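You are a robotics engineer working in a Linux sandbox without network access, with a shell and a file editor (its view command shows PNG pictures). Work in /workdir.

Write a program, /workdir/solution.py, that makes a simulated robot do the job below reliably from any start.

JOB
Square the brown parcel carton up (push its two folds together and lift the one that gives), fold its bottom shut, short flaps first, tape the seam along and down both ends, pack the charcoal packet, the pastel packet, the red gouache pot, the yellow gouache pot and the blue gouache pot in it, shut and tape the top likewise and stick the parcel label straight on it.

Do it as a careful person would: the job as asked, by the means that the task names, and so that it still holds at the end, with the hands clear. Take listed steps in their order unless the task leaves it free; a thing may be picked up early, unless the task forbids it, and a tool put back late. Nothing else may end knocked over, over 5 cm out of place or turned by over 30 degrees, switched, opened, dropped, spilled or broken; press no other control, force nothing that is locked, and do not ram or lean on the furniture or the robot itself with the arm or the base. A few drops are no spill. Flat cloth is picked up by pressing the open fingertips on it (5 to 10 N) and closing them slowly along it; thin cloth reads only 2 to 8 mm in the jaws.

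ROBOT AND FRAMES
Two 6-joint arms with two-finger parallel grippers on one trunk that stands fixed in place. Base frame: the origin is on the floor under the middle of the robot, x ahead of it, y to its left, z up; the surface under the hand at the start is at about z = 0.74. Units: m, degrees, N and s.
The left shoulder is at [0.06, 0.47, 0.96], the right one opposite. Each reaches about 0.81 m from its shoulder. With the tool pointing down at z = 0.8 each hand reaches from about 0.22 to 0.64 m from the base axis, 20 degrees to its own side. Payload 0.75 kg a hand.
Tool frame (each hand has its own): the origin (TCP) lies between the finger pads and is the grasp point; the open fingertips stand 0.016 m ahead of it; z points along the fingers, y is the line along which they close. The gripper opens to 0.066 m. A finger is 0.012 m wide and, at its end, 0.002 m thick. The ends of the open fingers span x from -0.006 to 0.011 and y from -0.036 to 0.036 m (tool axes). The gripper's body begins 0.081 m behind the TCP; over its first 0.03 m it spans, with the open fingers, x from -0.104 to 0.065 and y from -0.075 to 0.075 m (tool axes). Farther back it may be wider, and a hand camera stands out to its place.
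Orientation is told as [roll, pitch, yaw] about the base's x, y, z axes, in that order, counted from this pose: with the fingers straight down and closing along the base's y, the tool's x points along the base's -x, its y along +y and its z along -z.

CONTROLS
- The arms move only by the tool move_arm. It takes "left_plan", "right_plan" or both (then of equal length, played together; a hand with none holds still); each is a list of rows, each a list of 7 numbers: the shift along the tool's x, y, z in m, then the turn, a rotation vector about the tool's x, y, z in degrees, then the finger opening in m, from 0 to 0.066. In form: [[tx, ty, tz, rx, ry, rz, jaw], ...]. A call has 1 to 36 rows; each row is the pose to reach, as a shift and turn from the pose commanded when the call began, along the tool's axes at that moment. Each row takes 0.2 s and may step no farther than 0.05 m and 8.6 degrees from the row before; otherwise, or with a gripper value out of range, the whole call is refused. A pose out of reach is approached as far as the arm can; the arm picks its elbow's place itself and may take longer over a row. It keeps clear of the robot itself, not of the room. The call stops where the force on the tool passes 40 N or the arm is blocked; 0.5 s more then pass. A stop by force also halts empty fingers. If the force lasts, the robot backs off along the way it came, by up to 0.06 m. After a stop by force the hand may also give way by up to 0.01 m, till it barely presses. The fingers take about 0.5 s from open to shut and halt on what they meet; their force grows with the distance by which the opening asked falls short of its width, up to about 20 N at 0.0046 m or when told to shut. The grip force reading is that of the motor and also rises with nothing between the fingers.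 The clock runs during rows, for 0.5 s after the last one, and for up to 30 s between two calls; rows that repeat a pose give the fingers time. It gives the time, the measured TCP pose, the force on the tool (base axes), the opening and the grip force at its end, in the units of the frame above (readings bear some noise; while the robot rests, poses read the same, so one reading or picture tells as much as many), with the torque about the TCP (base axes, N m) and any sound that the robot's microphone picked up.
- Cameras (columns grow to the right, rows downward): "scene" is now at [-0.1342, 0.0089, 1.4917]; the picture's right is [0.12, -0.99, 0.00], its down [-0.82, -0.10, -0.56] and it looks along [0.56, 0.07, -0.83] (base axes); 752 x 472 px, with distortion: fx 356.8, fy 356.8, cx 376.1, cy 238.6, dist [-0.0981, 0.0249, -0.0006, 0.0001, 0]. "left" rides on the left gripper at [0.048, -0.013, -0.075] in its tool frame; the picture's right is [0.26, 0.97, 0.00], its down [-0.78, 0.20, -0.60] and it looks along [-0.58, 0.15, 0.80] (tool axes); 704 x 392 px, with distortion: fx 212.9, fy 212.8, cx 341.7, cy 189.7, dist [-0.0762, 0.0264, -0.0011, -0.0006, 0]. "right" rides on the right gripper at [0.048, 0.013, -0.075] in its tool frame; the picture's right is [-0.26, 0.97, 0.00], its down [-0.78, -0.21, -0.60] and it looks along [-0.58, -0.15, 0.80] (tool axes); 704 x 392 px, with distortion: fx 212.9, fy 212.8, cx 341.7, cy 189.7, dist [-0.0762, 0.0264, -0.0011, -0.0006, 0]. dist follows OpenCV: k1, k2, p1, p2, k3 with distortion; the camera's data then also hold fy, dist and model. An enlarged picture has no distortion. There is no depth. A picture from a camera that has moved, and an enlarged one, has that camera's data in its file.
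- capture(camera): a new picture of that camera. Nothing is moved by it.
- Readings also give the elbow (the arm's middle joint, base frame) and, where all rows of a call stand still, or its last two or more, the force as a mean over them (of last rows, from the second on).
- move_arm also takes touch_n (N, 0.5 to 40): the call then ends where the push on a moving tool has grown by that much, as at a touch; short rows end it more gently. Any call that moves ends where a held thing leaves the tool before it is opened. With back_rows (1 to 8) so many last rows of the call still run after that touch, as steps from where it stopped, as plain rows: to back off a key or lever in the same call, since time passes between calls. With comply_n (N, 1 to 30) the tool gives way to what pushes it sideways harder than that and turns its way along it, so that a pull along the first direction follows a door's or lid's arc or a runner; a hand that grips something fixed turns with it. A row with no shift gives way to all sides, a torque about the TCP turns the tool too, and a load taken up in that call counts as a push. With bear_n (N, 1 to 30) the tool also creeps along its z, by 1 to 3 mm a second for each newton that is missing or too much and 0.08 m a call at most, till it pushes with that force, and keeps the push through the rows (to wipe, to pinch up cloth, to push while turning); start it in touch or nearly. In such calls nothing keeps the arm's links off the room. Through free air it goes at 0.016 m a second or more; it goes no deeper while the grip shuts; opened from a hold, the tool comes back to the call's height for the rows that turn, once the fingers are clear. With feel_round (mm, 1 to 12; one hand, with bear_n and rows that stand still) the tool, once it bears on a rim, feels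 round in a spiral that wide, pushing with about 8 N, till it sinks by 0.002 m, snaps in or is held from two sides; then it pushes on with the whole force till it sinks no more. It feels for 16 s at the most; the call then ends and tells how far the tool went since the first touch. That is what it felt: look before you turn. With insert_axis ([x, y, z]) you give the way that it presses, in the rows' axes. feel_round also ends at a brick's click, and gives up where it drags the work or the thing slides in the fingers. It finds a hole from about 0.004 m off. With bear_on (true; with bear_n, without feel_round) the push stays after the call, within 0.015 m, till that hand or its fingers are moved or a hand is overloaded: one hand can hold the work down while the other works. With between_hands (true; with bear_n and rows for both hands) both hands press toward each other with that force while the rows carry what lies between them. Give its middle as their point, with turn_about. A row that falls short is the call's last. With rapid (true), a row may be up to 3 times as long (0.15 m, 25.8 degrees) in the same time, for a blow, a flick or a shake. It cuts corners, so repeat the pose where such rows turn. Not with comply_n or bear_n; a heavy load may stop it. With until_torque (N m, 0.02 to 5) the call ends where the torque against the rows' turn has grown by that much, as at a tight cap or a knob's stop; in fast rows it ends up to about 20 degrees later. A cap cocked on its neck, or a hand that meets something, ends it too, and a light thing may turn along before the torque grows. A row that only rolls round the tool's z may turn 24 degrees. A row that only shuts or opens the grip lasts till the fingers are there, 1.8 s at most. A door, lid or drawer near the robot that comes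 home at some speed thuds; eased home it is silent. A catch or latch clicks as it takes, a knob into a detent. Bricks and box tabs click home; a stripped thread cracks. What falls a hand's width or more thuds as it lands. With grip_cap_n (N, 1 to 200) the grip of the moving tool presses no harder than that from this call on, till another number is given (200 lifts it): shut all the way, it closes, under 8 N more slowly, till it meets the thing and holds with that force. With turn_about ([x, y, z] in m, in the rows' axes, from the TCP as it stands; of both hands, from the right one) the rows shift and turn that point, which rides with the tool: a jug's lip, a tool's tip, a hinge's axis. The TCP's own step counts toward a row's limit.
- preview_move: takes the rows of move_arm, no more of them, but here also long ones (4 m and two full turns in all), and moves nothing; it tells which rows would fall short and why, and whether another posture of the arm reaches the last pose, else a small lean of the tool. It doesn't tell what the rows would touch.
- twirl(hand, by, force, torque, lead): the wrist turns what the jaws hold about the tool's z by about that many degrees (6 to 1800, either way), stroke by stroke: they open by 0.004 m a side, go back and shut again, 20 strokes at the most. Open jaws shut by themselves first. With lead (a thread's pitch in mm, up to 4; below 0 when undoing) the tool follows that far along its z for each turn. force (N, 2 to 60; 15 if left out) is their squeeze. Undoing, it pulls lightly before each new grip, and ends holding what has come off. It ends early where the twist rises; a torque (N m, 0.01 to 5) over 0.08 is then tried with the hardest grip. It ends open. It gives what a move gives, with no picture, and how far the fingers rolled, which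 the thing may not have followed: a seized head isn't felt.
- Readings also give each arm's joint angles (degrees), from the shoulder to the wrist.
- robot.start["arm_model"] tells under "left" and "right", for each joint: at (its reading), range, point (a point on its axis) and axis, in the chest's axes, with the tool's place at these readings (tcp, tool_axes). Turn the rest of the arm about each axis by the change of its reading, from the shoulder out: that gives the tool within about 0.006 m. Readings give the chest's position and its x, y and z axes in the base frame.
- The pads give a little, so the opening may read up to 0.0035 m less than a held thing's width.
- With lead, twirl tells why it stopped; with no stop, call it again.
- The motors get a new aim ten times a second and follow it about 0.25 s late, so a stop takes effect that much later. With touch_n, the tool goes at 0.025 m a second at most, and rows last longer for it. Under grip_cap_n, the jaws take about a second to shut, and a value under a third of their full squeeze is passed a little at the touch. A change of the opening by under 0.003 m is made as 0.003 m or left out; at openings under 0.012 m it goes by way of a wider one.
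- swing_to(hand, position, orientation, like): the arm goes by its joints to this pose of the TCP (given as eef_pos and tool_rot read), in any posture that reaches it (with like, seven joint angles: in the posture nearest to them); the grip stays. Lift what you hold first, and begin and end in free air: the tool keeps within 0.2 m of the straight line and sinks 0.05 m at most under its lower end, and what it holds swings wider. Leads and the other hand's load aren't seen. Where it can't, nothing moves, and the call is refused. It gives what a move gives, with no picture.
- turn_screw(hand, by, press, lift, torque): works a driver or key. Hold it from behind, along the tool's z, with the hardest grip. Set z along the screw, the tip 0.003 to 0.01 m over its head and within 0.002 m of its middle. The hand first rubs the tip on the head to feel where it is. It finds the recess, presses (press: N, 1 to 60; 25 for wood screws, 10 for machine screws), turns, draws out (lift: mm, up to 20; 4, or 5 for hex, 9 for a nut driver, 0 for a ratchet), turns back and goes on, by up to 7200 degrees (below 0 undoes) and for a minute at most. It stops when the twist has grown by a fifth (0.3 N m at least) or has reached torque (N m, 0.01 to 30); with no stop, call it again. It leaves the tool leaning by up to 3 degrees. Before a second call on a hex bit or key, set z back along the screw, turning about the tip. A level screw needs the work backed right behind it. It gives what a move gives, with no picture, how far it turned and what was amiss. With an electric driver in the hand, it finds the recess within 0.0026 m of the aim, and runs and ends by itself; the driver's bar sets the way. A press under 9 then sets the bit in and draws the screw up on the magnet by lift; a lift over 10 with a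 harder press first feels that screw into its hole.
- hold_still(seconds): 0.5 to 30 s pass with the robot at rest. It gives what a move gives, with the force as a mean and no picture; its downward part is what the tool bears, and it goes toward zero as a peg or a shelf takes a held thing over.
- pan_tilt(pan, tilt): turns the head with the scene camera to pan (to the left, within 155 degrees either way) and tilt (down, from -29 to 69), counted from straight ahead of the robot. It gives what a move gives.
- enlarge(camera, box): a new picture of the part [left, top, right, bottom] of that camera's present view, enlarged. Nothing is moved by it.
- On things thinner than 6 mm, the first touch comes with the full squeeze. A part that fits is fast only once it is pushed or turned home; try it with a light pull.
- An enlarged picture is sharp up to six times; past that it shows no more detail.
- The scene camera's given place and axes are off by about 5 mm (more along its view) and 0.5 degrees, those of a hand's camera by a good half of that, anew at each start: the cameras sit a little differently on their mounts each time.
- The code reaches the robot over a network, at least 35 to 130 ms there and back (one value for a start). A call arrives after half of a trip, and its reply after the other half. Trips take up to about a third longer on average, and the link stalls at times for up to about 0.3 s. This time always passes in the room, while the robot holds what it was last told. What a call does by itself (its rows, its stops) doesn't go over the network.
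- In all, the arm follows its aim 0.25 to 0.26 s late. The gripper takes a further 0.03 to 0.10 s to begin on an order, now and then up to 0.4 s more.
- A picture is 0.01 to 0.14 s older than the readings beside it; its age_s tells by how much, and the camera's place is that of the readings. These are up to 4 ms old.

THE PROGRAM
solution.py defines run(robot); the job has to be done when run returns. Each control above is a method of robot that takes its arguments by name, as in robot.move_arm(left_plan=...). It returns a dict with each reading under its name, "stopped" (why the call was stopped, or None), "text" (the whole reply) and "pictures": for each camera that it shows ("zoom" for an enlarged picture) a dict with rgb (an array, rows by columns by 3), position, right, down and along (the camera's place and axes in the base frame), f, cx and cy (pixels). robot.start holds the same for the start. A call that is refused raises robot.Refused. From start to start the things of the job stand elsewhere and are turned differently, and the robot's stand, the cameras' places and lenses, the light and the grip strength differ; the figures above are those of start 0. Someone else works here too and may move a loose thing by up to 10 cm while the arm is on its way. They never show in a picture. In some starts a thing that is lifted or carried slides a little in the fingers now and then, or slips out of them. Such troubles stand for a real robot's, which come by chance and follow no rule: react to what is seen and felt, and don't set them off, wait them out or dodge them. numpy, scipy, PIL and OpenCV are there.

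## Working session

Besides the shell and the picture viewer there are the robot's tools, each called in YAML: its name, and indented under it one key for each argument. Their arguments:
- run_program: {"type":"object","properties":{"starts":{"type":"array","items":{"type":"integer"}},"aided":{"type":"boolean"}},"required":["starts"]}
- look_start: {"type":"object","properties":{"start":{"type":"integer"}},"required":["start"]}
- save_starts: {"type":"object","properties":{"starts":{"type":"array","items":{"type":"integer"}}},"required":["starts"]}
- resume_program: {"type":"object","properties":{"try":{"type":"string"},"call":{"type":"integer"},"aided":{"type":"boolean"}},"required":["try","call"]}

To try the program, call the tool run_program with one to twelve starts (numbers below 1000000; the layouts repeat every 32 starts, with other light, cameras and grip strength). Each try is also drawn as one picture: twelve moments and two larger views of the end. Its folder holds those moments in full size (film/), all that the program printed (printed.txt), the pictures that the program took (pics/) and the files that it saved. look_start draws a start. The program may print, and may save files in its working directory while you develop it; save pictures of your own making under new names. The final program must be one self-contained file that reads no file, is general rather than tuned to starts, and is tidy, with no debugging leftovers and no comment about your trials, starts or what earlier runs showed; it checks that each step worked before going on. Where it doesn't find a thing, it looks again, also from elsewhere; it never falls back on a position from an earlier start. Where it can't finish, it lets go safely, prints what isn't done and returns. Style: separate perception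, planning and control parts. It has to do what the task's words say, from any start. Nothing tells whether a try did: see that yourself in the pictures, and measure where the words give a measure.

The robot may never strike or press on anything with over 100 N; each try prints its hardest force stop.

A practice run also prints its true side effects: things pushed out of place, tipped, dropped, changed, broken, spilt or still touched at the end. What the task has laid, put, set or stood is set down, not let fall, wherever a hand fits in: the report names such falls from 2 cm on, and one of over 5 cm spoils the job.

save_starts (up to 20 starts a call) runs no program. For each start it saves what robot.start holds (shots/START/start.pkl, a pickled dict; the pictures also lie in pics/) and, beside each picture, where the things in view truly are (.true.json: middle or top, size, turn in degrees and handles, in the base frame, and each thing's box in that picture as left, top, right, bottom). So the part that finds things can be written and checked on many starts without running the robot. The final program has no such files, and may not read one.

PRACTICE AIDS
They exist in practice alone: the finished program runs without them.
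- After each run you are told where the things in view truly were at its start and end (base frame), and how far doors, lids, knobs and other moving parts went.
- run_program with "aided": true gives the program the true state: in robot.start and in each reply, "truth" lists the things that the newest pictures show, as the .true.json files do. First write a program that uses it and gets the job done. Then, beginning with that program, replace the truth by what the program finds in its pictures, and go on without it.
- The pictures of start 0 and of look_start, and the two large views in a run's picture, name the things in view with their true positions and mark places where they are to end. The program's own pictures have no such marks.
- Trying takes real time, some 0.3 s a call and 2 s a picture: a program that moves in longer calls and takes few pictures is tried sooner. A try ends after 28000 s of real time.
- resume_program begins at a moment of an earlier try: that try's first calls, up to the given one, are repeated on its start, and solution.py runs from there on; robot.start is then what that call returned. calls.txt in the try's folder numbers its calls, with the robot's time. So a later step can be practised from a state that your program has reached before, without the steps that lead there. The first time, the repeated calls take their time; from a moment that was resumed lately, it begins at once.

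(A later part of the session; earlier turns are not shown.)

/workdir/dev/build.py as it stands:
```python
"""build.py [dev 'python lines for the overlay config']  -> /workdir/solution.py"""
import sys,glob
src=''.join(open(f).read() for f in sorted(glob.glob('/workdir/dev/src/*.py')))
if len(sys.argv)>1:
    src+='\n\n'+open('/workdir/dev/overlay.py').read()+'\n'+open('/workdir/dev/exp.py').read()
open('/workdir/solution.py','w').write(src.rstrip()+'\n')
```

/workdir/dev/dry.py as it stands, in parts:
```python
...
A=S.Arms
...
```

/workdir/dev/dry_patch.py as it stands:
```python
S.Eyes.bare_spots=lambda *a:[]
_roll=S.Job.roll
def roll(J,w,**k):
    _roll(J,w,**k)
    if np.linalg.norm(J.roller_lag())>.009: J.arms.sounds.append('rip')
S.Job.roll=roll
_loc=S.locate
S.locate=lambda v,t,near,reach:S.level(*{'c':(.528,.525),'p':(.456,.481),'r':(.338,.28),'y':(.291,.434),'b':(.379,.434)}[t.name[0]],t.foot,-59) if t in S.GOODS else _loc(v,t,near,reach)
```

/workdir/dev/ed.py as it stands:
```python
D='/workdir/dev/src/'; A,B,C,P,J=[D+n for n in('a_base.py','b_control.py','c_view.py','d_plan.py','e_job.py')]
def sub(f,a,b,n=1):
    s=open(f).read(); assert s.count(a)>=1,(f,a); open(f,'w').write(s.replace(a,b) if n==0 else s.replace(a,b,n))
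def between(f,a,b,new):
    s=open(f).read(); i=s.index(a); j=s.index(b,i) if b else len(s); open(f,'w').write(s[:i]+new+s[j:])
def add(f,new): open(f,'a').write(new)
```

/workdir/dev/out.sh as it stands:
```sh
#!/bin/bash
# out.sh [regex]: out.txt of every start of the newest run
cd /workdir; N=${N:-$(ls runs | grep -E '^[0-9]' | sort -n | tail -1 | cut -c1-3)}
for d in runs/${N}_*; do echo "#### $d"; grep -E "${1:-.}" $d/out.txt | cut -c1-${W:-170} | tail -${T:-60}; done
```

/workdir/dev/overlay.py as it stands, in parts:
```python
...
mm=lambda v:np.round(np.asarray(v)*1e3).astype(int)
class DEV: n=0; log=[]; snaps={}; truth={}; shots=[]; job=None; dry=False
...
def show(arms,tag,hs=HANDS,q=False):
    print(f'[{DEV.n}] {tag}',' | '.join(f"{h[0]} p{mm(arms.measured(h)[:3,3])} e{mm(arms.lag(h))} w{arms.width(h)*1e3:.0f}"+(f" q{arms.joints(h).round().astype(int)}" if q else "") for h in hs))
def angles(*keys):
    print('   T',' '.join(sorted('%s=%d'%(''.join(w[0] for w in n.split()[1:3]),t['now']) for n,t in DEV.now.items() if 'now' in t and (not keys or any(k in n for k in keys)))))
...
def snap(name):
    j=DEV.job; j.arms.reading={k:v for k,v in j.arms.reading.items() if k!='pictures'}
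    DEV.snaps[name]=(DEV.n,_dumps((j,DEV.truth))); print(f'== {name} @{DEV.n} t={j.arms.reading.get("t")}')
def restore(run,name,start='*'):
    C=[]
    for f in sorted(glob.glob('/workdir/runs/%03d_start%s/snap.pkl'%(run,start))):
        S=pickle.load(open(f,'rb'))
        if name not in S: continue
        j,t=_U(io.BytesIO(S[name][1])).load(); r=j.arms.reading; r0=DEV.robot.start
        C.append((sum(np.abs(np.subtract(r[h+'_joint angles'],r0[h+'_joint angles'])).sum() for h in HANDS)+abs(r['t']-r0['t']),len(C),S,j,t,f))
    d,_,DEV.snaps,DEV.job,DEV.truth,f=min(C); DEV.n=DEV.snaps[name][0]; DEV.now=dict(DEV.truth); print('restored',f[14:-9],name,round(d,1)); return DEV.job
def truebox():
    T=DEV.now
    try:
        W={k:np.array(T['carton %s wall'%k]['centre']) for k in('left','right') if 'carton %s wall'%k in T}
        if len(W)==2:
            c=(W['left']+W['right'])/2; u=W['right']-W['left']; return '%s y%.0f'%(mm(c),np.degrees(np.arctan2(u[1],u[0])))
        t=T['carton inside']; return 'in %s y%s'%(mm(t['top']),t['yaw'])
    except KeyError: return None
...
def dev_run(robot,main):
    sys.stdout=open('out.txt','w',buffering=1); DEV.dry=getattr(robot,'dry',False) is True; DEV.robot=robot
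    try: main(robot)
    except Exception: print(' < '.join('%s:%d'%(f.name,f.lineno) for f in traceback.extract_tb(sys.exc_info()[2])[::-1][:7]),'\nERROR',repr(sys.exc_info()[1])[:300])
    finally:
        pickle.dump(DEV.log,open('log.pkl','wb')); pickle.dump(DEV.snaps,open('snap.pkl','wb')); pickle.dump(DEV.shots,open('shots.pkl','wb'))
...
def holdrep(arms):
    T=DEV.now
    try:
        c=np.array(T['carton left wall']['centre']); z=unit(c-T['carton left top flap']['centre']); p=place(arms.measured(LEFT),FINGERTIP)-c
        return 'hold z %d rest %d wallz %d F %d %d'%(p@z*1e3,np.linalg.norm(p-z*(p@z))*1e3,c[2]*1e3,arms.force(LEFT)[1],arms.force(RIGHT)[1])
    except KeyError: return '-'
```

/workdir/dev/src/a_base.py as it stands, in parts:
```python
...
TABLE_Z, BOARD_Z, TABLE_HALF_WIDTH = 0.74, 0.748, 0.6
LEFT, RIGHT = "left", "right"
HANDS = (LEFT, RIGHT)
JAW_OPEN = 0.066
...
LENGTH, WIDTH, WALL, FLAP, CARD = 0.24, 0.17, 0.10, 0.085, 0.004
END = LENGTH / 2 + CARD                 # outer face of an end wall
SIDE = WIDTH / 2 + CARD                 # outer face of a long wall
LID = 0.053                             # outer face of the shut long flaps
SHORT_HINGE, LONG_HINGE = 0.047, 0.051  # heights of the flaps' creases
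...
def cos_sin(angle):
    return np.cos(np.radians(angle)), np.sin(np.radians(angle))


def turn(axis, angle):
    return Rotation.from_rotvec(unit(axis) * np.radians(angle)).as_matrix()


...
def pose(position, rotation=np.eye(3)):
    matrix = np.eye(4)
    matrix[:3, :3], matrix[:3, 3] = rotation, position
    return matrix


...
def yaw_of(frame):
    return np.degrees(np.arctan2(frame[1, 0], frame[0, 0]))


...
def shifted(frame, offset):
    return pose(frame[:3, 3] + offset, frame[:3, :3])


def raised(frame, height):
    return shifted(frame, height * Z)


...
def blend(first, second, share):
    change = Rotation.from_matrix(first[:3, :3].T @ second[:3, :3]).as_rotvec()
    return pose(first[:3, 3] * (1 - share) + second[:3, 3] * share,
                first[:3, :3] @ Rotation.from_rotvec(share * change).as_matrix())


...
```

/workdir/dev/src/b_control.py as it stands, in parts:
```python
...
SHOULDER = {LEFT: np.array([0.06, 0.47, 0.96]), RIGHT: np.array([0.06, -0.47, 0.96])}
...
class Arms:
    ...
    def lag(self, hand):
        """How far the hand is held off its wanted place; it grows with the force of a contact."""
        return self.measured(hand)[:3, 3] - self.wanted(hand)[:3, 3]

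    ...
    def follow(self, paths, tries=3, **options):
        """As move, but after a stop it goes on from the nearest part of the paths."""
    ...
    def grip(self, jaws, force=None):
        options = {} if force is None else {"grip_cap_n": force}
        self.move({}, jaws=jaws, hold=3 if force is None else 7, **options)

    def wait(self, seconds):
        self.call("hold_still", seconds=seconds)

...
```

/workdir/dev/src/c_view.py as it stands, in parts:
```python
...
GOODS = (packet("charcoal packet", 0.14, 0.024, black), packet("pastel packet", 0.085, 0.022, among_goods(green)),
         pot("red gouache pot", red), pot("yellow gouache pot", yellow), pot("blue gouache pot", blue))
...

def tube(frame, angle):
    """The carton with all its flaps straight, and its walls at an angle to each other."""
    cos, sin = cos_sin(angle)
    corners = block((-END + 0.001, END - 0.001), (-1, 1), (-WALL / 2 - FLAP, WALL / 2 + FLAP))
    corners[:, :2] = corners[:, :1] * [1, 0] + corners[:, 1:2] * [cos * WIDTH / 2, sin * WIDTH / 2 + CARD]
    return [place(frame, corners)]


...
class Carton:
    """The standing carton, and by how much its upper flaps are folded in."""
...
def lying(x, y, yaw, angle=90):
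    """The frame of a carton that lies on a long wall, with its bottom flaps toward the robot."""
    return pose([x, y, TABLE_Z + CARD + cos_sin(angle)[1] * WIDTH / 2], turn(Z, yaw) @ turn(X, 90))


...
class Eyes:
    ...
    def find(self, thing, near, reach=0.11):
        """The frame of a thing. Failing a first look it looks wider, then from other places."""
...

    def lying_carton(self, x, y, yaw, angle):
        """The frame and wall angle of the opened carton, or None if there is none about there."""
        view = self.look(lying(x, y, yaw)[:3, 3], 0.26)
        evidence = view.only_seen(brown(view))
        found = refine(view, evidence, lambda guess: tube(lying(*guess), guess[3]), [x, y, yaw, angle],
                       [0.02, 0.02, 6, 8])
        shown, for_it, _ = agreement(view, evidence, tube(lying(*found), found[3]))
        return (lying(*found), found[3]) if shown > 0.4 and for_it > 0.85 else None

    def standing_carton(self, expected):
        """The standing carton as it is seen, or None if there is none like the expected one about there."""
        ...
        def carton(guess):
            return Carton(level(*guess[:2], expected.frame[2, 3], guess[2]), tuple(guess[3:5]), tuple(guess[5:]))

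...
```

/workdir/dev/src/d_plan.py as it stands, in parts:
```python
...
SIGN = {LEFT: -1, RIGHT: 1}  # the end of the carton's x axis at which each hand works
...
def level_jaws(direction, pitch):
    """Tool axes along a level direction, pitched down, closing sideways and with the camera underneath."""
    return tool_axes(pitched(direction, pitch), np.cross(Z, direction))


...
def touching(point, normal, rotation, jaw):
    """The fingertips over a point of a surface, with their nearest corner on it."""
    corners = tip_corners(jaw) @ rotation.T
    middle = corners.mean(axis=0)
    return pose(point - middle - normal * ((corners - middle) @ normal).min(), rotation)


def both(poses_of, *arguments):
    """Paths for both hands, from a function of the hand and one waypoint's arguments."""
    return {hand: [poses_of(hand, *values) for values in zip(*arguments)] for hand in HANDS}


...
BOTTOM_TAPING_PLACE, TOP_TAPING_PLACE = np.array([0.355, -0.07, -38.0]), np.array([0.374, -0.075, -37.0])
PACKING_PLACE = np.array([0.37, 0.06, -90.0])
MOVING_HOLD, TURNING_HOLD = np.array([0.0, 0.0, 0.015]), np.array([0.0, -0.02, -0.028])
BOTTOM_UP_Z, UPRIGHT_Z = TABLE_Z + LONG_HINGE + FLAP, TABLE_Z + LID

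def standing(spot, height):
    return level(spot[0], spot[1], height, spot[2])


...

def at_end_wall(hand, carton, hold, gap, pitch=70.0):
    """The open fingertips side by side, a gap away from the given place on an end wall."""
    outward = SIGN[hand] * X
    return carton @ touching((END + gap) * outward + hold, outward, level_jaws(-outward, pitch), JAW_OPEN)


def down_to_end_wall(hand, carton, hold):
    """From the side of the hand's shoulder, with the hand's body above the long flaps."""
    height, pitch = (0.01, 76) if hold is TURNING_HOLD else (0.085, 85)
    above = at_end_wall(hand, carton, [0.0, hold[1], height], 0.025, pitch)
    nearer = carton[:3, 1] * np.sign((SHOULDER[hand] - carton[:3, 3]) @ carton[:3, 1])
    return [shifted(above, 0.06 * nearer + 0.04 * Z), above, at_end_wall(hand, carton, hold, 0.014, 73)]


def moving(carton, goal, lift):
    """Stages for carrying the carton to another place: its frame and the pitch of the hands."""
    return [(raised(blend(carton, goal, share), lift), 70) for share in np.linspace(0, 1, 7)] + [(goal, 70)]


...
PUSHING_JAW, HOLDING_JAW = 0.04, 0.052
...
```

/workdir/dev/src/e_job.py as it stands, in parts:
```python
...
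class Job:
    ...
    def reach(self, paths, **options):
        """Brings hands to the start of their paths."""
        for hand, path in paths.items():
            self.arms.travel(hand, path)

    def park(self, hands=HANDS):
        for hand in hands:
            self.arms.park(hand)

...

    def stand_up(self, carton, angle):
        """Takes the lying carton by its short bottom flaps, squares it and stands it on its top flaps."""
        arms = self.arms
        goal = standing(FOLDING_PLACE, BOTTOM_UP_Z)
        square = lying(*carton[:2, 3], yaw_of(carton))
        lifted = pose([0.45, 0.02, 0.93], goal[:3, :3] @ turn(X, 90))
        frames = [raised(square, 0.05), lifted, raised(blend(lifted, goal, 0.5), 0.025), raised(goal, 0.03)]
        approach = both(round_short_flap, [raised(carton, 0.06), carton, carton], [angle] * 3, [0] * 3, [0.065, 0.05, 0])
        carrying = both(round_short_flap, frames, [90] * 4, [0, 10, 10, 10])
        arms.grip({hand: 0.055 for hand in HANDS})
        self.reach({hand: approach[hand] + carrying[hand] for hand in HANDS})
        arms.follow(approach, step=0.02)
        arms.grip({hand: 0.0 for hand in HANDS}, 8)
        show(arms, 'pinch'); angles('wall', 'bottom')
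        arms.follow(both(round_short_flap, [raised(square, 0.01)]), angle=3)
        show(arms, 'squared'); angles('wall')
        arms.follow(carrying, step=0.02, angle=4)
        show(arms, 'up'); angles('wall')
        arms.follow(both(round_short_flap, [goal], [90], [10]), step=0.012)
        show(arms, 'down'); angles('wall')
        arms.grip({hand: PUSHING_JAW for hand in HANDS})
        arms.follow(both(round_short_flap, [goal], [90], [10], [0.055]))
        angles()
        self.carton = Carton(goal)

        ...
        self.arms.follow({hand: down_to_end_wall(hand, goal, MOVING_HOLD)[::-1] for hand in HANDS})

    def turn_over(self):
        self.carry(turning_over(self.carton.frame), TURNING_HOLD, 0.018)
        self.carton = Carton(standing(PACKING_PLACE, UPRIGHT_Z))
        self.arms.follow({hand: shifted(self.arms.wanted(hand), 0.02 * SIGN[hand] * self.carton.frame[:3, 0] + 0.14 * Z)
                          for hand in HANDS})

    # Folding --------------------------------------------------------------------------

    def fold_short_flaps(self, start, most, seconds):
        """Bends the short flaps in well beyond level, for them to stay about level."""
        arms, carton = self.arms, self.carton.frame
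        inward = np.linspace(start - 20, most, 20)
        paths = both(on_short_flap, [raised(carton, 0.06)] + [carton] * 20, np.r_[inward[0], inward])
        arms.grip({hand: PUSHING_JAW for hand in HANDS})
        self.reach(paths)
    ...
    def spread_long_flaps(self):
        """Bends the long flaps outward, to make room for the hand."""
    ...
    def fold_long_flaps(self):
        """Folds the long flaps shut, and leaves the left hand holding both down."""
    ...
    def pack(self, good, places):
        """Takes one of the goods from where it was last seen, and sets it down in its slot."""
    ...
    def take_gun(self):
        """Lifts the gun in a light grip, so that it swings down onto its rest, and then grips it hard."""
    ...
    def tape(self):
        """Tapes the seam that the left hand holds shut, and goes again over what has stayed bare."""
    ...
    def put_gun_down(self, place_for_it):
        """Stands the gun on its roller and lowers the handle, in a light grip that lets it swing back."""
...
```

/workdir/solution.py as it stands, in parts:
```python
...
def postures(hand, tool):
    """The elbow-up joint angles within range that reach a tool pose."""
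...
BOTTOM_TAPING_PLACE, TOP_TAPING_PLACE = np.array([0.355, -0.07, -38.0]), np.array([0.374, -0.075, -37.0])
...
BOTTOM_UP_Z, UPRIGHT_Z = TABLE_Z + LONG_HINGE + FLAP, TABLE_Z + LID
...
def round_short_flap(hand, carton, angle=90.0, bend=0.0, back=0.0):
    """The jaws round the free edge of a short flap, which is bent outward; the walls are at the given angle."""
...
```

```bash
cd /workdir; dev/out.sh
```

```text
#### runs/056_start5
restored 054_start5 clear 1.6
230 carry 0 gap -18 give 18 hold z -27 rest 20 wallz 876 F 26 0
231 carry 2 gap -17 give 18 hold z -28 rest 20 wallz 880 F -2 -3
232 carry 4 gap -16 give 18 hold z -28 rest 19 wallz 879 F 1 -7
233 carry 6 gap -16 give 17 hold z -28 rest 18 wallz 880 F 26 -11
234 carry 8 gap -16 give 16 hold z -17 rest 14 wallz 876 F 8 -9
235 carry 10 gap -18 give 18 hold z 1 rest 6 wallz 876 F 20 -21
236 carry 12 gap -18 give 18 hold z 23 rest 6 wallz 876 F 25 -25
237 carry 14 gap -18 give 18 hold z 27 rest 8 wallz 895 F 29 -32
238 carry 16 gap -17 give 18 hold z 29 rest 8 wallz 899 F 27 -29
239 carry 18 gap -17 give 17 hold z 31 rest 7 wallz 905 F 26 -28
240 carry 20 gap -17 give 17 hold z 32 rest 6 wallz 914 F 23 -26
241 carry 22 gap -17 give 17 hold z 33 rest 4 wallz 924 F 24 -24
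242 carry 24 gap -18 give 18 hold z 34 rest 2 wallz 931 F 25 -27
243 carry 26 gap -17 give 18 hold z 33 rest 1 wallz 939 F 26 -25
244 carry 28 gap -17 give 18 hold z 31 rest 3 wallz 946 F 22 -21
245 carry 30 gap -17 give 18 hold z 29 rest 3 wallz 950 F 24 -23
246 carry 32 gap -17 give 18 hold z 27 rest 3 wallz 950 F 22 -21
247 carry 34 gap -16 give 17 hold z 27 rest 4 wallz 926 F 20 -26
  [248] heard thud
248 carry 36 gap -17 give 3 hold z -90 rest 8 wallz 792 F 3 -7
249 carry 38 gap -30 give 0 hold z -82 rest 8 wallz 792 F 4 -8
[250] carried l p[395 164 849] e[ 5 -7 19] w66 q[ 25  24 117  79  45  53] | r p[390 -48 838] e[0 4 9] w66 q[ 40  33 101  77  36  68]
   T bw=87 lw=92 rw=92
   seen [407  12] [-87.   9.  12.  -5.   4.] 1.0 0.97 | true None
   T bt=0 ft=0 lt=55 lw=92 rt=60
== upright @255 t=566.2
travel:480 < reach:1363 < spread_long_flaps:1578 < main:1845 < dev_run:1821 
ERROR Trouble('the left hand has no posture for [0.47 0.04 0.97]')
```

```bash
cd /workdir; cp dev/exp.py dev/exp_flip.py; cat > dev/exp.py <<'E'
def main(robot):
    J=restore(54,'clear'); A=J.arms; C=J.carton.frame; H=np.array([0,0,.005])
    low=standing([.39,0,-90],C[2,3])
    def holds(st,gap): return both(lambda h,s:at_end_wall(h,s[0],H,gap,s[1]),st)
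    ap={h:down_to_end_wall(h,C,MOVING_HOLD) for h in HANDS}
    st=moving(C,low,0)
    A.grip({h:JAW_OPEN for h in HANDS}); J.reach({h:ap[h]+holds(st+[(low,15)],0)[h] for h in HANDS}); A.follow(ap)
    A.follow(holds([(C,70)],-.01),step=.008,hold=1); A.follow(holds(st,-.01),step=.015,angle=3.5); print(holdrep(A))
    A.follow(holds([(low,70)],.008),step=.008); snap('low')
    for p in (65,50,35,20,10):
        A.follow(holds([(low,p)],.008),step=.015); A.follow(holds([(low,p)],-.012),step=.008,hold=1); print('pitch',p,holdrep(A))
        A.follow(holds([(raised(low,.03),p)],-.012),step=.01,hold=2); print('   lifted',holdrep(A)); show(A,'')
        A.wait(3); print('   waited',holdrep(A))
        A.follow(holds([(raised(low,.03),p+8)],-.012),angle=3,hold=2); print('   +8',holdrep(A))
        A.follow(holds([(raised(low,.03),p)],-.012),angle=3,hold=2); print('   -8',holdrep(A))
        A.follow(holds([(low,p)],-.012),step=.01,hold=1); A.follow(holds([(low,p)],.008),step=.008)
def run(robot): dev_run(robot,main)
E
python3 dev/build.py dev && python3 dev/dry.py
```

```text
   ! right q3min 50 in main:1846 A.grip({h:JAW_OPEN for h in HANDS}); J.reach({h:ap[h]+holds(
   ! right q3min 32 in main:1847 A.follow(holds([(C,70)],-.01),step=.008,hold=1); A.follow(ho
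== low @232 t=509.0
 t 84
```

resume_program:
  try: "054_start5"
  call: 225
  aided: true

```text
start 5: the program ran to its end; ended at 594 s after 48 calls; force stops 1, the hardest at 40 N; side effects: none; picture: runs/057_start5/film.png
truly, at the start (base frame, m): charcoal packet middle [0.528, 0.525, 0.76], turned -59.0 degrees; brown parcel carton inside top [0.344, 0.167, 0.828], turned -107.0 degrees; pastel packet middle [0.456, 0.481, 0.759], turned -59.0 degrees; red gouache pot middle [0.338, 0.357, 0.774], turned -59.0 degrees; yellow gouache pot middle [0.291, 0.434, 0.774], turned -59.0 degrees; blue gouache pot middle [0.379, 0.434, 0.774], turned -59.0 degrees; parcel label middle [0.418, -0.401, 0.815], turned -92.0 degrees; brown parcel carton back bottom flap middle [0.248, 0.018, 0.752], turned to 0.0 degrees (shut 90.0, open 0.0); brown parcel carton back wall middle [0.338, -0.009, 0.752], turned to 178.0 degrees (shut 90.0, open 0.0); brown parcel carton back top flap middle [0.428, -0.036, 0.752], turned to 0.0 degrees (shut 90.0, open 0.0); brown parcel carton front bottom flap middle [0.297, 0.181, 0.742], turned to 0.0 degrees (shut 90.0, open 0.0); brown parcel carton left bottom flap middle [0.311, 0.213, 0.749], turned to 0.0 degrees (shut 90.0, open 0.0); brown parcel carton left wall middle [0.397, 0.187, 0.749], turned to 2.0 degrees (shut 90.0, open 0.0); brown parcel carton front top flap middle [0.477, 0.127, 0.742], turned to 0.0 degrees (shut 90.0, open 0.0); brown parcel carton left top flap middle [0.483, 0.161, 0.749], turned to 0.0 degrees (shut 90.0, open 0.0); parcel goods board middle [0.421, 0.46, 0.744], turned -59.0 degrees
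truly, at the end (base frame, m): brown parcel carton middle [0.311, 0.0, 0.876], turned -92.0 degrees; charcoal packet middle [0.528, 0.525, 0.76], turned -59.0 degrees; brown parcel carton inside top [0.397, -0.003, 0.921], turned -92.0 degrees; pastel packet middle [0.456, 0.481, 0.759], turned -59.0 degrees; red gouache pot middle [0.338, 0.357, 0.774], turned -59.0 degrees; yellow gouache pot middle [0.291, 0.434, 0.774], turned -59.0 degrees; blue gouache pot middle [0.379, 0.434, 0.774], turned -59.0 degrees; parcel label middle [0.418, -0.401, 0.815], turned -92.0 degrees; brown parcel carton right wall middle [0.394, -0.121, 0.876], turned to 92.1 degrees (shut 90.0, open 0.0); brown parcel carton left wall middle [0.402, 0.122, 0.876], turned to 92.1 degrees (shut 90.0, open 0.0); brown parcel carton right bottom flap middle [0.393, -0.078, 0.92], turned to 94.4 degrees (shut 90.0, open 0.0); brown parcel carton left bottom flap middle [0.402, 0.079, 0.92], turned to 94.6 degrees (shut 90.0, open 0.0); brown parcel carton right top flap middle [0.393, -0.121, 0.787], turned to 0.0 degrees (shut 90.0, open 0.0); brown parcel carton left top flap middle [0.402, 0.122, 0.787], turned to 0.0 degrees (shut 90.0, open 0.0); brown parcel carton front bottom flap middle [0.354, -0.001, 0.927], turned to 90.1 degrees (shut 90.0, open 0.0); brown parcel carton back bottom flap middle [0.441, 0.002, 0.927], turned to 90.3 degrees (shut 90.0, open 0.0)
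truly, parts that move: brown parcel carton back bottom flap turns from 90 (shut) to 0 (open) degrees: 0 at the start, 0 to 90.4 on the way, 90.3 at the end; brown parcel carton back wall turns from 90 (shut) to 0 (open) degrees: 178 at the start, 88 to 178 on the way, 88 at the end; brown parcel carton back top flap turns from 90 (shut) to 0 (open) degrees: 0 at the start, 0 to 1.4 on the way, 1.4 at the end; brown parcel carton front bottom flap turns from 90 (shut) to 0 (open) degrees: 0 at the start, 0 to 90.2 on the way, 90.1 at the end; brown parcel carton left bottom flap turns from 90 (shut) to 0 (open) degrees: 0 at the start, 0 to 95.3 on the way, 94.6 at the end; brown parcel carton left wall turns from 90 (shut) to 0 (open) degrees: 2 at the start, 2 to 92.1 on the way, 92.1 at the end; brown parcel carton front top flap turns from 90 (shut) to 0 (open) degrees: 0 at the start, 0 to 0.7 on the way, 0.7 at the end; brown parcel carton left top flap turns from 90 (shut) to 0 (open) degrees: 0 at the start, 0 to 0 on the way, 0 at the end
```

```bash
cd /workdir; dev/out.sh
```

```text
#### runs/057_start5
restored 054_start5 clear 1.6
hold z 1 rest 6 wallz 878 F 14 -5
== low @232 t=526.2
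pitch 65 hold z 2 rest 6 wallz 876 F 18 -18
   lifted hold z 30 rest 6 wallz 876 F 13 -12
[235]  l p[396 132 921] e[ 6 11 -5] w66 | r p[ 396 -132  921] e[  6 -11  -6] w66
   waited hold z 32 rest 6 wallz 876 F 12 -10
   +8 hold z 35 rest 6 wallz 876 F 19 -20
   -8 hold z 30 rest 6 wallz 876 F 1 -2
pitch 50 hold z 2 rest 6 wallz 876 F 18 -19
   lifted hold z 30 rest 6 wallz 876 F 11 -13
[243]  l p[394 136 920] e[ 4 12 -5] w66 | r p[ 395 -135  919] e[  5 -11  -6] w66
   waited hold z 31 rest 6 wallz 876 F 12 -12
   +8 hold z 32 rest 5 wallz 876 F 19 -19
   -8 hold z 30 rest 5 wallz 876 F 5 -5
pitch 35 hold z 0 rest 5 wallz 876 F 21 -19
   lifted hold z 27 rest 4 wallz 876 F 17 -14
[251]  l p[397 139 915] e[ 7 13 -8] w66 | r p[ 394 -137  916] e[  4 -11  -6] w66
   waited hold z 29 rest 4 wallz 876 F 16 -16
   +8 hold z 28 rest 5 wallz 876 F 14 -14
   -8 hold z 31 rest 4 wallz 876 F 13 -13
pitch 20 hold z 0 rest 3 wallz 876 F 24 -22
   lifted hold z 28 rest 3 wallz 876 F 18 -18
[259]  l p[397 140 912] e[ 7 13 -7] w66 | r p[ 396 -139  914] e[  6 -11  -5] w66
   waited hold z 29 rest 3 wallz 876 F 19 -18
   +8 hold z 28 rest 4 wallz 876 F 16 -16
   -8 hold z 31 rest 4 wallz 876 F 15 -15
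pitch 10 hold z 5 rest 7 wallz 876 F 27 -27
   lifted hold z 5 rest 8 wallz 899 F 15 -15
[267]  l p[397 141 910] e[ 7 13 -7] w66 | r p[ 400 -140  911] e[ 10 -12  -6] w66
   waited hold z 4 rest 7 wallz 900 F 17 -16
   +8 hold z 29 rest 3 wallz 876 F 18 -17
   -8 hold z 33 rest 3 wallz 877 F 19 -19
  [271] STOP stopped in row 4 (right hand): the force on the tool passed its limit 
```

```bash
cd /workdir/dev
python3 - <<'E'
from ed import *
between(P,"PACKING_PLACE = ","BOTTOM_UP_Z,",'''TIPPING_PLACE, PACKING_PLACE = np.array([0.40, 0.03, -90.0]), np.array([0.37, 0.06, -90.0])
''')
between(P,"def at_end_wall(","# Folding ---",'''def standing_up(carton, goal):
    """Frames that take the lying carton to where it stands."""
    lifted = pose([0.45, 0.02, 0.93], goal[:3, :3] @ turn(X, 90))
    return [raised(carton, 0.05), lifted, raised(blend(lifted, goal, 0.5), 0.025), raised(goal, 0.03)]


@dataclass(frozen=True)
class Hold:
    """Fingertips side by side on the end walls. They grip with their ends or their sides, but not aslant."""
    across: float
    height: float
    pitch: float
    jaw: float
    squeeze: float

    def at(self, hand, carton, gap):
        outward = SIGN[hand] * X
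        point = (END + gap) * outward + [0.0, self.across, self.height]
        return carton @ touching(point, outward, level_jaws(-outward, self.pitch), self.jaw)

    def way_to(self, hand, carton):
        """From the side of the hand's shoulder, with the hand's body above the long flaps."""
        if not self.pitch:
            return [raised(self.at(hand, carton, 0.03), 0.1), self.at(hand, carton, 0.02)]
        above = replace(self, height=0.085, pitch=85).at(hand, carton, 0.025)
        nearer = carton[:3, 1] * np.sign((SHOULDER[hand] - carton[:3, 3]) @ carton[:3, 1])
        return [shifted(above, 0.06 * nearer + 0.04 * Z), above, self.at(hand, carton, 0.014)]


SLIDING_HOLD, TIPPING_HOLD = Hold(0.0, 0.015, 72, JAW_OPEN, 0.008), Hold(-0.05, 0.0, 0, 0.05, 0.011)


def sliding(carton, goal):
    return [blend(carton, goal, share) for share in np.linspace(0, 1, 7)]


def tipping(carton):
    """Frames in which the carton is rolled onto its far wall, close above the table."""
    frames = []
    for angle in range(0, 91, 10):
        cos, sin = cos_sin(angle)
        middle = [np.interp(angle, [0, 90], [TIPPING_PLACE[0], 0.48]), TIPPING_PLACE[1], TABLE_Z + 0.02]
        frames.append(pose(middle + ((LONG_HINGE + FLAP) * cos + SIDE * sin) * Z, turn(Z, -90) @ turn(X, -angle)))
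    return [raised(carton, 0.02)] + frames + [raised(frames[-1], -0.02)]


''')
between(J,"    def stand_up(","    # Folding ---",'''    def stand_up(self, carton, angle, goal):
        """Takes the lying carton by its near short flaps, squares it and stands it up."""
        arms = self.arms
        square = lying(*carton[:2, 3], yaw_of(carton))
        approach = both(round_short_flap, [raised(carton, 0.06), carton, carton], [angle] * 3, [0] * 3, [0.065, 0.05, 0])
        carrying = both(round_short_flap, standing_up(square, goal), [90] * 4, [0, 10, 10, 10])
        arms.grip({hand: 0.055 for hand in HANDS})
        self.reach({hand: approach[hand] + carrying[hand] for hand in HANDS})
        arms.follow(approach, step=0.02)
        arms.grip({hand: 0.0 for hand in HANDS}, 8)
        show(arms, 'pinch'); angles('wall', 'bottom')
        arms.follow(both(round_short_flap, [raised(square, 0.01)]), angle=3)
        show(arms, 'squared'); angles('wall')
        arms.follow(carrying, step=0.02, angle=4)
        show(arms, 'up'); angles('wall')
        arms.follow(both(round_short_flap, [goal], [90], [10]), step=0.012)
        show(arms, 'down'); angles('wall')
        arms.grip({hand: PUSHING_JAW for hand in HANDS})
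        arms.follow(both(round_short_flap, [goal], [90], [10], [0.055]))
        angles()
        self.carton = Carton(goal)

    def carry(self, hold, frames):
        """Squeezes the carton between the hands, takes it through the frames and leaves it there."""
        arms, frame = self.arms, self.carton.frame

        def holding(frames, gap):
            return both(hold.at, frames, [gap] * len(frames))

        approach = {hand: hold.way_to(hand, frame) for hand in HANDS}
        arms.grip({hand: hold.jaw for hand in HANDS})
        self.reach({hand: approach[hand] + holding(frames, 0.0)[hand] for hand in HANDS})
        arms.follow(approach)
        gap = -hold.squeeze
        arms.follow(holding([frame], gap), step=0.008, hold=1)
        self.carton, held = None, self.carton
        for first in range(0, len(frames), 4):
            give = (arms.lag(RIGHT) - arms.lag(LEFT)) @ frame[:3, 0] / 2
            print(DEV.n, 'carry %d gap %d give %d' % (first, gap * 1e3, give * 1e3), holdrep(arms))
            gap = np.clip(gap + give - hold.squeeze, -hold.squeeze - 0.012, -hold.squeeze + 0.004)
            arms.follow(holding(frames[first:first + 4], gap), step=0.015, angle=3.5)
            frame = frames[first:first + 4][-1]
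        show(arms, 'carried', q=True); angles('wall')
        arms.follow(holding([frame], 0.015), step=0.012)
        arms.follow({hand: hold.way_to(hand, frame)[::-1] for hand in HANDS})
        self.carton = replace(held, frame=frame)

    def move_carton(self, spot):
        self.carry(SLIDING_HOLD, sliding(self.carton.frame, standing(spot, self.carton.frame[2, 3])))

    def tip_over(self):
        self.carry(TIPPING_HOLD, tipping(self.carton.frame))

''')
sub(C,'''def tube(frame, angle):
    """The carton with all its flaps straight, and its walls at an angle to each other."""''','''def tube(frame, angle, shut):
    """The lying carton, with its walls at an angle to each other and its far flaps shut or straight."""''')
sub(C,"(-WALL / 2 - FLAP, WALL / 2 + FLAP))","(-LID if shut else -WALL / 2 - FLAP, WALL / 2 + FLAP))")
sub(C,"def lying_carton(self, x, y, yaw, angle):","def lying_carton(self, x, y, yaw, angle, shut):")
sub(C,"tube(lying(*guess), guess[3]), [x, y, yaw, angle],\n                       [0.02, 0.02, 6, 8])","tube(lying(*guess), guess[3], shut), [x, y, yaw, angle],\n                       [0.02, 0.02, 6, 0 if shut else 8])")
sub(C,"tube(lying(*found), found[3]))","tube(lying(*found), found[3], shut))\n        print('   lying', mm(found[:2]), found[2:].round(0), round(shown, 2), round(for_it, 2), '| true', truebox())")
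E
cat > exp.py <<'E'
def see(J):
    J.park(); c=J.eyes.standing_carton(J.carton); J.carton=c or J.carton
def main(robot):
    J=restore(54,'clear'); A=J.arms
    J.move_carton(TIPPING_PLACE); see(J); J.tip_over(); F=J.carton.frame; J.carton=None; J.park(); snap('tipped')
    J.stand_up(*J.eyes.lying_carton(*F[:2,3],-90,90,True),standing(PACKING_PLACE,UPRIGHT_Z))
    see(J); angles(); snap('upright')
    J.spread_long_flaps(); see(J); snap('spread')
    places={g:J.eyes.find(g,[.41,.41],.2) for g in GOODS}
    for g in GOODS:
        J.pack(g,places); del places[g]
    see(J); snap('packed')
    J.fold_short_flaps(0,170,10); see(J); angles('top'); snap('short2')
    J.move_carton(TOP_TAPING_PLACE); see(J); snap('moved2')
    if DEV.dry:
        J.fold_long_flaps(); J.park([RIGHT]); J.take_gun(); J.tape(); J.put_gun_down(J.gun)
def run(robot): dev_run(robot,main)
E
cd ..; python3 dev/build.py dev && python3 dev/dry.py
```

```text
   ! right q3min 50 in carry:1542 self.reach({hand: approach[hand] + holding(frames, 0.0)[hand
   ! right q3min 18 in carry:1543 arms.follow(approach)
   ! right q3min 30 in carry:1545 arms.follow(holding([frame], gap), step=0.008, hold=1)
   ! right q3min 39 in carry:1551 arms.follow(holding(frames[first:first + 4], gap), step=0.01
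== tipped @251 t=509.0
   ! right q3min 47 in stand_up:1524 arms.follow(carrying, step=0.02, angle=4)
   ! right q3min 47 in stand_up:1526 arms.follow(both(round_short_flap, [goal], [90], [10]), step
   ! right q3min 37 in stand_up:1529 arms.follow(both(round_short_flap, [goal], [90], [10], [0.05
   ! right q3min 37 in see:1849 J.park(); c=J.eyes.standing_carton(J.carton); J.carton=c or 
== upright @267 t=509.0
== spread @275 t=509.0
== packed @336 t=509.0
== short2 @345 t=509.0
== moved2 @358 t=509.0
   ! left glides 16 mm from carton in fold_long_flaps:1601 self.reach(paths)
   ! hands 17 mm apart in fold_long_flaps:1602 arms.follow(paths, step=0.015)
   ! hands 14 mm apart in fold_long_flaps:1606 arms.follow({LEFT: [on_long_flap(LEFT, carton, 90, 0.008), a
   ! right over deck z 0.844 in grasp_gun:1441 arms.follow({RIGHT: [raised(gun_hold(gun), 0.05), gun_hold(g
   ! right over deck z 0.844 in grip:439 self.move({}, jaws=jaws, hold=3 if force is None else 7, **o
   ! right over deck z 0.844 in take_gun:1655 arms.follow({RIGHT: lifting(self.gun)}, step=0.015, hold=3)
   ! right glides 18 mm from carton in take_gun:1658 return self.move_gun(way_to_seam(self.gun, carton))
   ! right glides 18 mm from carton in tape:1719 self.roll([(0.0, 0.05, 90)] * (stroke is DOWN_NEAR_WALL) + [
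   ! right glides 16 mm from carton in tape:1720 self.move_gun([beyond_carton(carton)])
   ! right glides 18 mm from carton in put_gun_down:1733 self.move_gun([beyond] + swung(beyond, high))
   ! right over deck z 0.840 in put_gun_down:1739 arms.follow({RIGHT: lying_flat}, step=0.012)
   ! right over deck z 0.840 in let_go_of_gun:1451 self.arms.follow({RIGHT: raised(self.arms.wanted(RIGHT), 0.1
 t 488
```

```bash
cd /workdir; python3 - <<'E'
import solution as S, numpy as np
from solution import *
def q3(h,T):
    p=postures(h,T); return int(p[0][2]) if p else -1
for nm,C in (('bot',standing(BOTTOM_TAPING_PLACE,BOTTOM_UP_Z)),('top',standing(TOP_TAPING_PLACE,UPRIGHT_Z)),('pack',standing(PACKING_PLACE,UPRIGHT_Z))):
  for hgt,p,g in ((-.025,72,0),(-.025,72,.014),(.01,76,.025),(.05,80,.02),(.05,88,.015),(.085,85,.025)):
    T=Hold(0,hgt,p,.066,0).at(RIGHT,C,g); print(nm,hgt,p,g,q3(RIGHT,T),q3(RIGHT,shifted(T,-.06*C[:3,1]+.03*Z)),'|',q3(LEFT,Hold(0,hgt,p,.066,0).at(LEFT,C,g)))
for y in (.06,.04,.02):
  G=standing([.37,y,-90],UPRIGHT_Z); print(y,[q3(RIGHT,round_short_flap(RIGHT,G,90,10,b)) for b in (0,.055)])
E
```

```text
bot -0.025 72 0 66 83 | 93
bot -0.025 72 0.014 64 81 | 97
bot 0.01 76 0.025 61 78 | 93
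bot 0.05 80 0.02 58 75 | 84
bot 0.05 88 0.015 62 78 | 74
bot 0.085 85 0.025 54 71 | 76
top -0.025 72 0 63 82 | 93
top -0.025 72 0.014 60 80 | 96
top 0.01 76 0.025 60 79 | 94
top 0.05 80 0.02 60 79 | 88
top 0.05 88 0.015 65 83 | 78
top 0.085 85 0.025 59 77 | 81
pack -0.025 72 0 93 103 | 113
pack -0.025 72 0.014 96 105 | 115
pack 0.01 76 0.025 94 103 | 114
pack 0.05 80 0.02 88 96 | 109
pack 0.05 88 0.015 79 88 | 104
pack 0.085 85 0.025 82 90 | 105
0.06 [51, 37]
0.04 [57, 45]
0.02 [63, 52]
```

```bash
cd /workdir/dev; python3 - <<'E'
from ed import *
sub(P,"height=0.085, pitch=85).at(hand, carton, 0.025)","height=0.05, pitch=85).at(hand, carton, 0.02)")
sub(P,"Hold(0.0, 0.015, 72,","Hold(0.0, -0.025, 72,")
sub(P,"np.array([0.37, 0.06, -90.0])","np.array([0.365, 0.05, -90.0])")
E
cd ..; python3 dev/build.py dev && python3 dev/dry.py | head -14
```

```text
   ! right q3min 37 in carry:1543 arms.follow(approach)
   ! right q3min 38 in carry:1545 arms.follow(holding([frame], gap), step=0.008, hold=1)
   ! right q3min 45 in carry:1551 arms.follow(holding(frames[first:first + 4], gap), step=0.01
== tipped @251 t=509.0
   ! right q3min 44 in stand_up:1529 arms.follow(both(round_short_flap, [goal], [90], [10], [0.05
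   ! right q3min 44 in see:1849 J.park(); c=J.eyes.standing_carton(J.carton); J.carton=c or 
== upright @267 t=509.0
== spread @275 t=509.0
== packed @337 t=509.0
== short2 @346 t=509.0
   ! left glides 20 mm from carton in carry:1542 self.reach({hand: approach[hand] + holding(frames, 0.0)[hand
   ! right glides 20 mm from carton in carry:1542 self.reach({hand: approach[hand] + holding(frames, 0.0)[hand
   ! left over deck z 0.831 in carry:1554 arms.follow(holding([frame], 0.015), step=0.012)
   ! left over deck z 0.831 in carry:1555 arms.follow({hand: hold.way_to(hand, frame)[::-1] for hand i
```

resume_program:
  try: "054_start5"
  call: 225
  aided: true

```text
start 5: the program ran to its end; ended at 718 s after 75 calls; force stops 0; side effects: none; picture: runs/058_start5/film.png
truly, at the start (base frame, m): charcoal packet middle [0.528, 0.525, 0.76], turned -59.0 degrees; brown parcel carton inside top [0.344, 0.167, 0.828], turned -107.0 degrees; pastel packet middle [0.456, 0.481, 0.759], turned -59.0 degrees; red gouache pot middle [0.338, 0.357, 0.774], turned -59.0 degrees; yellow gouache pot middle [0.291, 0.434, 0.774], turned -59.0 degrees; blue gouache pot middle [0.379, 0.434, 0.774], turned -59.0 degrees; parcel label middle [0.418, -0.401, 0.815], turned -92.0 degrees; brown parcel carton back bottom flap middle [0.248, 0.018, 0.752], turned to 0.0 degrees (shut 90.0, open 0.0); brown parcel carton back wall middle [0.338, -0.009, 0.752], turned to 178.0 degrees (shut 90.0, open 0.0); brown parcel carton back top flap middle [0.428, -0.036, 0.752], turned to 0.0 degrees (shut 90.0, open 0.0); brown parcel carton front bottom flap middle [0.297, 0.181, 0.742], turned to 0.0 degrees (shut 90.0, open 0.0); brown parcel carton left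 bottom flap middle [0.311, 0.213, 0.749], turned to 0.0 degrees (shut 90.0, open 0.0); brown parcel carton left wall middle [0.397, 0.187, 0.749], turned to 2.0 degrees (shut 90.0, open 0.0); brown parcel carton front top flap middle [0.477, 0.127, 0.742], turned to 0.0 degrees (shut 90.0, open 0.0); brown parcel carton left top flap middle [0.483, 0.161, 0.749], turned to 0.0 degrees (shut 90.0, open 0.0); parcel goods board middle [0.421, 0.46, 0.744], turned -59.0 degrees
truly, at the end (base frame, m): brown parcel carton middle [0.448, 0.034, 0.792], turned -98.0 degrees; charcoal packet middle [0.374, 0.1, 0.759], turned -9.0 degrees; brown parcel carton inside top [0.362, 0.046, 0.748], turned -98.0 degrees; pastel packet middle [0.453, 0.484, 0.759], turned -57.0 degrees; red gouache pot middle [0.338, 0.357, 0.774], turned -59.0 degrees; yellow gouache pot middle [0.291, 0.433, 0.774], turned -59.0 degrees; blue gouache pot middle [0.379, 0.434, 0.774], turned -59.0 degrees; parcel label middle [0.418, -0.401, 0.815], turned -92.0 degrees; parcel goods board middle [0.421, 0.46, 0.744], turned -59.0 degrees; label feeder middle [0.444, -0.402, 0.777], turned -92.0 degrees; brown parcel carton left top flap middle [0.38, 0.171, 0.882], turned to -1.0 degrees (shut 90.0, open 0.0); brown parcel carton left wall middle [0.38, 0.17, 0.792], turned to 91.9 degrees (shut 90.0, open 0.0); red tape gun middle [0.334, -0.278, 0.769], turned 8.0 degrees; small canvas middle [0.68, 0.77, 0.869], turned -3.0 degrees; brown parcel carton left bottom flap middle [0.372, 0.128, 0.746], turned to 90.0 degrees (shut 90.0, open 0.0); brown parcel carton right top flap middle [0.345, -0.072, 0.882], turned to -1.2 degrees (shut 90.0, open 0.0)
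truly, parts that move: brown parcel carton back bottom flap turns from 90 (shut) to 0 (open) degrees: 0 at the start, 0 to 90.4 on the way, 90.3 at the end; brown parcel carton back wall turns from 90 (shut) to 0 (open) degrees: 178 at the start, 88 to 178 on the way, 88.1 at the end; brown parcel carton back top flap turns from 90 (shut) to 0 (open) degrees: 0 at the start, -58.1 to 1.4 on the way, -26.7 at the end; brown parcel carton front bottom flap turns from 90 (shut) to 0 (open) degrees: 0 at the start, 0 to 90.2 on the way, 90.2 at the end; brown parcel carton left bottom flap turns from 90 (shut) to 0 (open) degrees: 0 at the start, 0 to 95.3 on the way, 90 at the end; brown parcel carton left wall turns from 90 (shut) to 0 (open) degrees: 2 at the start, 2 to 92 on the way, 91.9 at the end; brown parcel carton front top flap turns from 90 (shut) to 0 (open) degrees: 0 at the start, -56.7 to 0.7 on the way, -26 at the end; brown parcel carton left top flap turns from 90 (shut) to 0 (open) degrees: 0 at the start, -8.3 to 1.4 on the way, -1 at the end
```

```bash
cd /workdir; dev/out.sh
```

```text
#### runs/058_start5
restored 054_start5 clear 1.6
230 carry 0 gap -8 give 10 hold z -24 rest 7 wallz 876 F 21 6
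231 carry 4 gap -5 give 7 hold z -25 rest 8 wallz 876 F -5 2
[232] carried l p[404 164 866] e[ 4  8 -1] w66 q[ 36  22 100  19  49 -65] | r p[ 407 -103  864] e[ 7 -8 -3] w66 q[ 42  29  89  16  52 -58]
   T lw=92 rw=92
   seen [405  29] [-92.  95.  95.  91.  97.] 1.0 0.86 | true [398  31 876] y-91
244 carry 0 gap -11 give 11 hold z -1 rest 44 wallz 876 F 26 -31
245 carry 4 gap -10 give 11 hold z 0 rest 44 wallz 915 F 18 -19
246 carry 8 gap -10 give 10 hold z 4 rest 47 wallz 903 F 13 -16
[247] carried l p[489 169 880] e[ 6 10  1] w49 q[ 13  47  97 102  81 -55] | r p[ 494 -110  882] e[ 11 -11   3] w51 q[ 21  49  91 108  76 -53]
   T lw=92 rw=92
== tipped @251 t=577.0
   lying [482  29] [-90.  90.] 1.0 0.95 | true in [522  30 829] y-89.0
[259] pinch l p[375 151 869] e[2 0 0] w3 | r p[376 -91 869] e[3 2 0] w3
   T lb=93 lw=92 rb=93 rw=92
[260] squared l p[375 152 876] e[ 2  0 -3] w3 | r p[376 -92 878] e[ 3  1 -1] w3
   T lw=92 rw=92
[261] up l p[403 181 931] e[-2 -2  0] w3 | r p[404 -81 933] e[-1  2  2] w3
   T lw=92 rw=92
[262] down l p[405 180 903] e[ 0 -3  1] w3 | r p[406 -82 904] e[1 0 3] w3
   T lw=91 rw=92
   T bt=1 ft=-1 lb=92 lt=-1 lw=92 rb=91 rt=-1 rw=92
   seen [366  53] [-91.   2.  -1.   3.   3.] 1.0 0.93 | true None
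   T bt=1 ft=-1 lb=92 lt=-1 lw=92 rt=-1
== upright @267 t=631.2
[271] spread l p[502  52 892] e[-7 -9 11] w0 | r p[230  48 891] e[ 6  3 11] w0
   T bt=-58 ft=-56 lt=-1 rt=-1
   T bt=-26 ft=-26 lt=-1 rt=-1
   seen [371  51] [-99.   2.  -2. -30. -19.] 1.0 0.97 | true in [362  46 748] y-98.0
== spread @275 t=659.7
charcoal packet found [534 520 748] y-58 true charcoal packet [528 525 760] y-59.0 t0
[286] grip l p[533 520 772] e[-1  0 -1] w44
    in box [-42  -4  43] y 0 t 7 | told [-44   1  42] box [371  51] -99
[291] set l p[378  97 774] e[-1  1  2] w44
    in box [-48  -5   9] y 0 t 7 | told [-49  -1   9] box [371  51] -99
    in box [-49  -5   7] y 0 t 0 | told [-61  -2 199] box [371  51] -99
pastel packet found [463 478 748] y-59 true pastel packet [456 481 759] y-59.0 t0
[299] grip l p[461 480 769] e[-1  2 -2] w44
  [300] STOP stopped in row 5 (left hand): the held thing left the tool; the comman
_send:408 < move:421 < follow:430 < pack:1635 < main:1858 < dev_run:1829 
ERROR Slipped('something has slipped out of the jaws')
```

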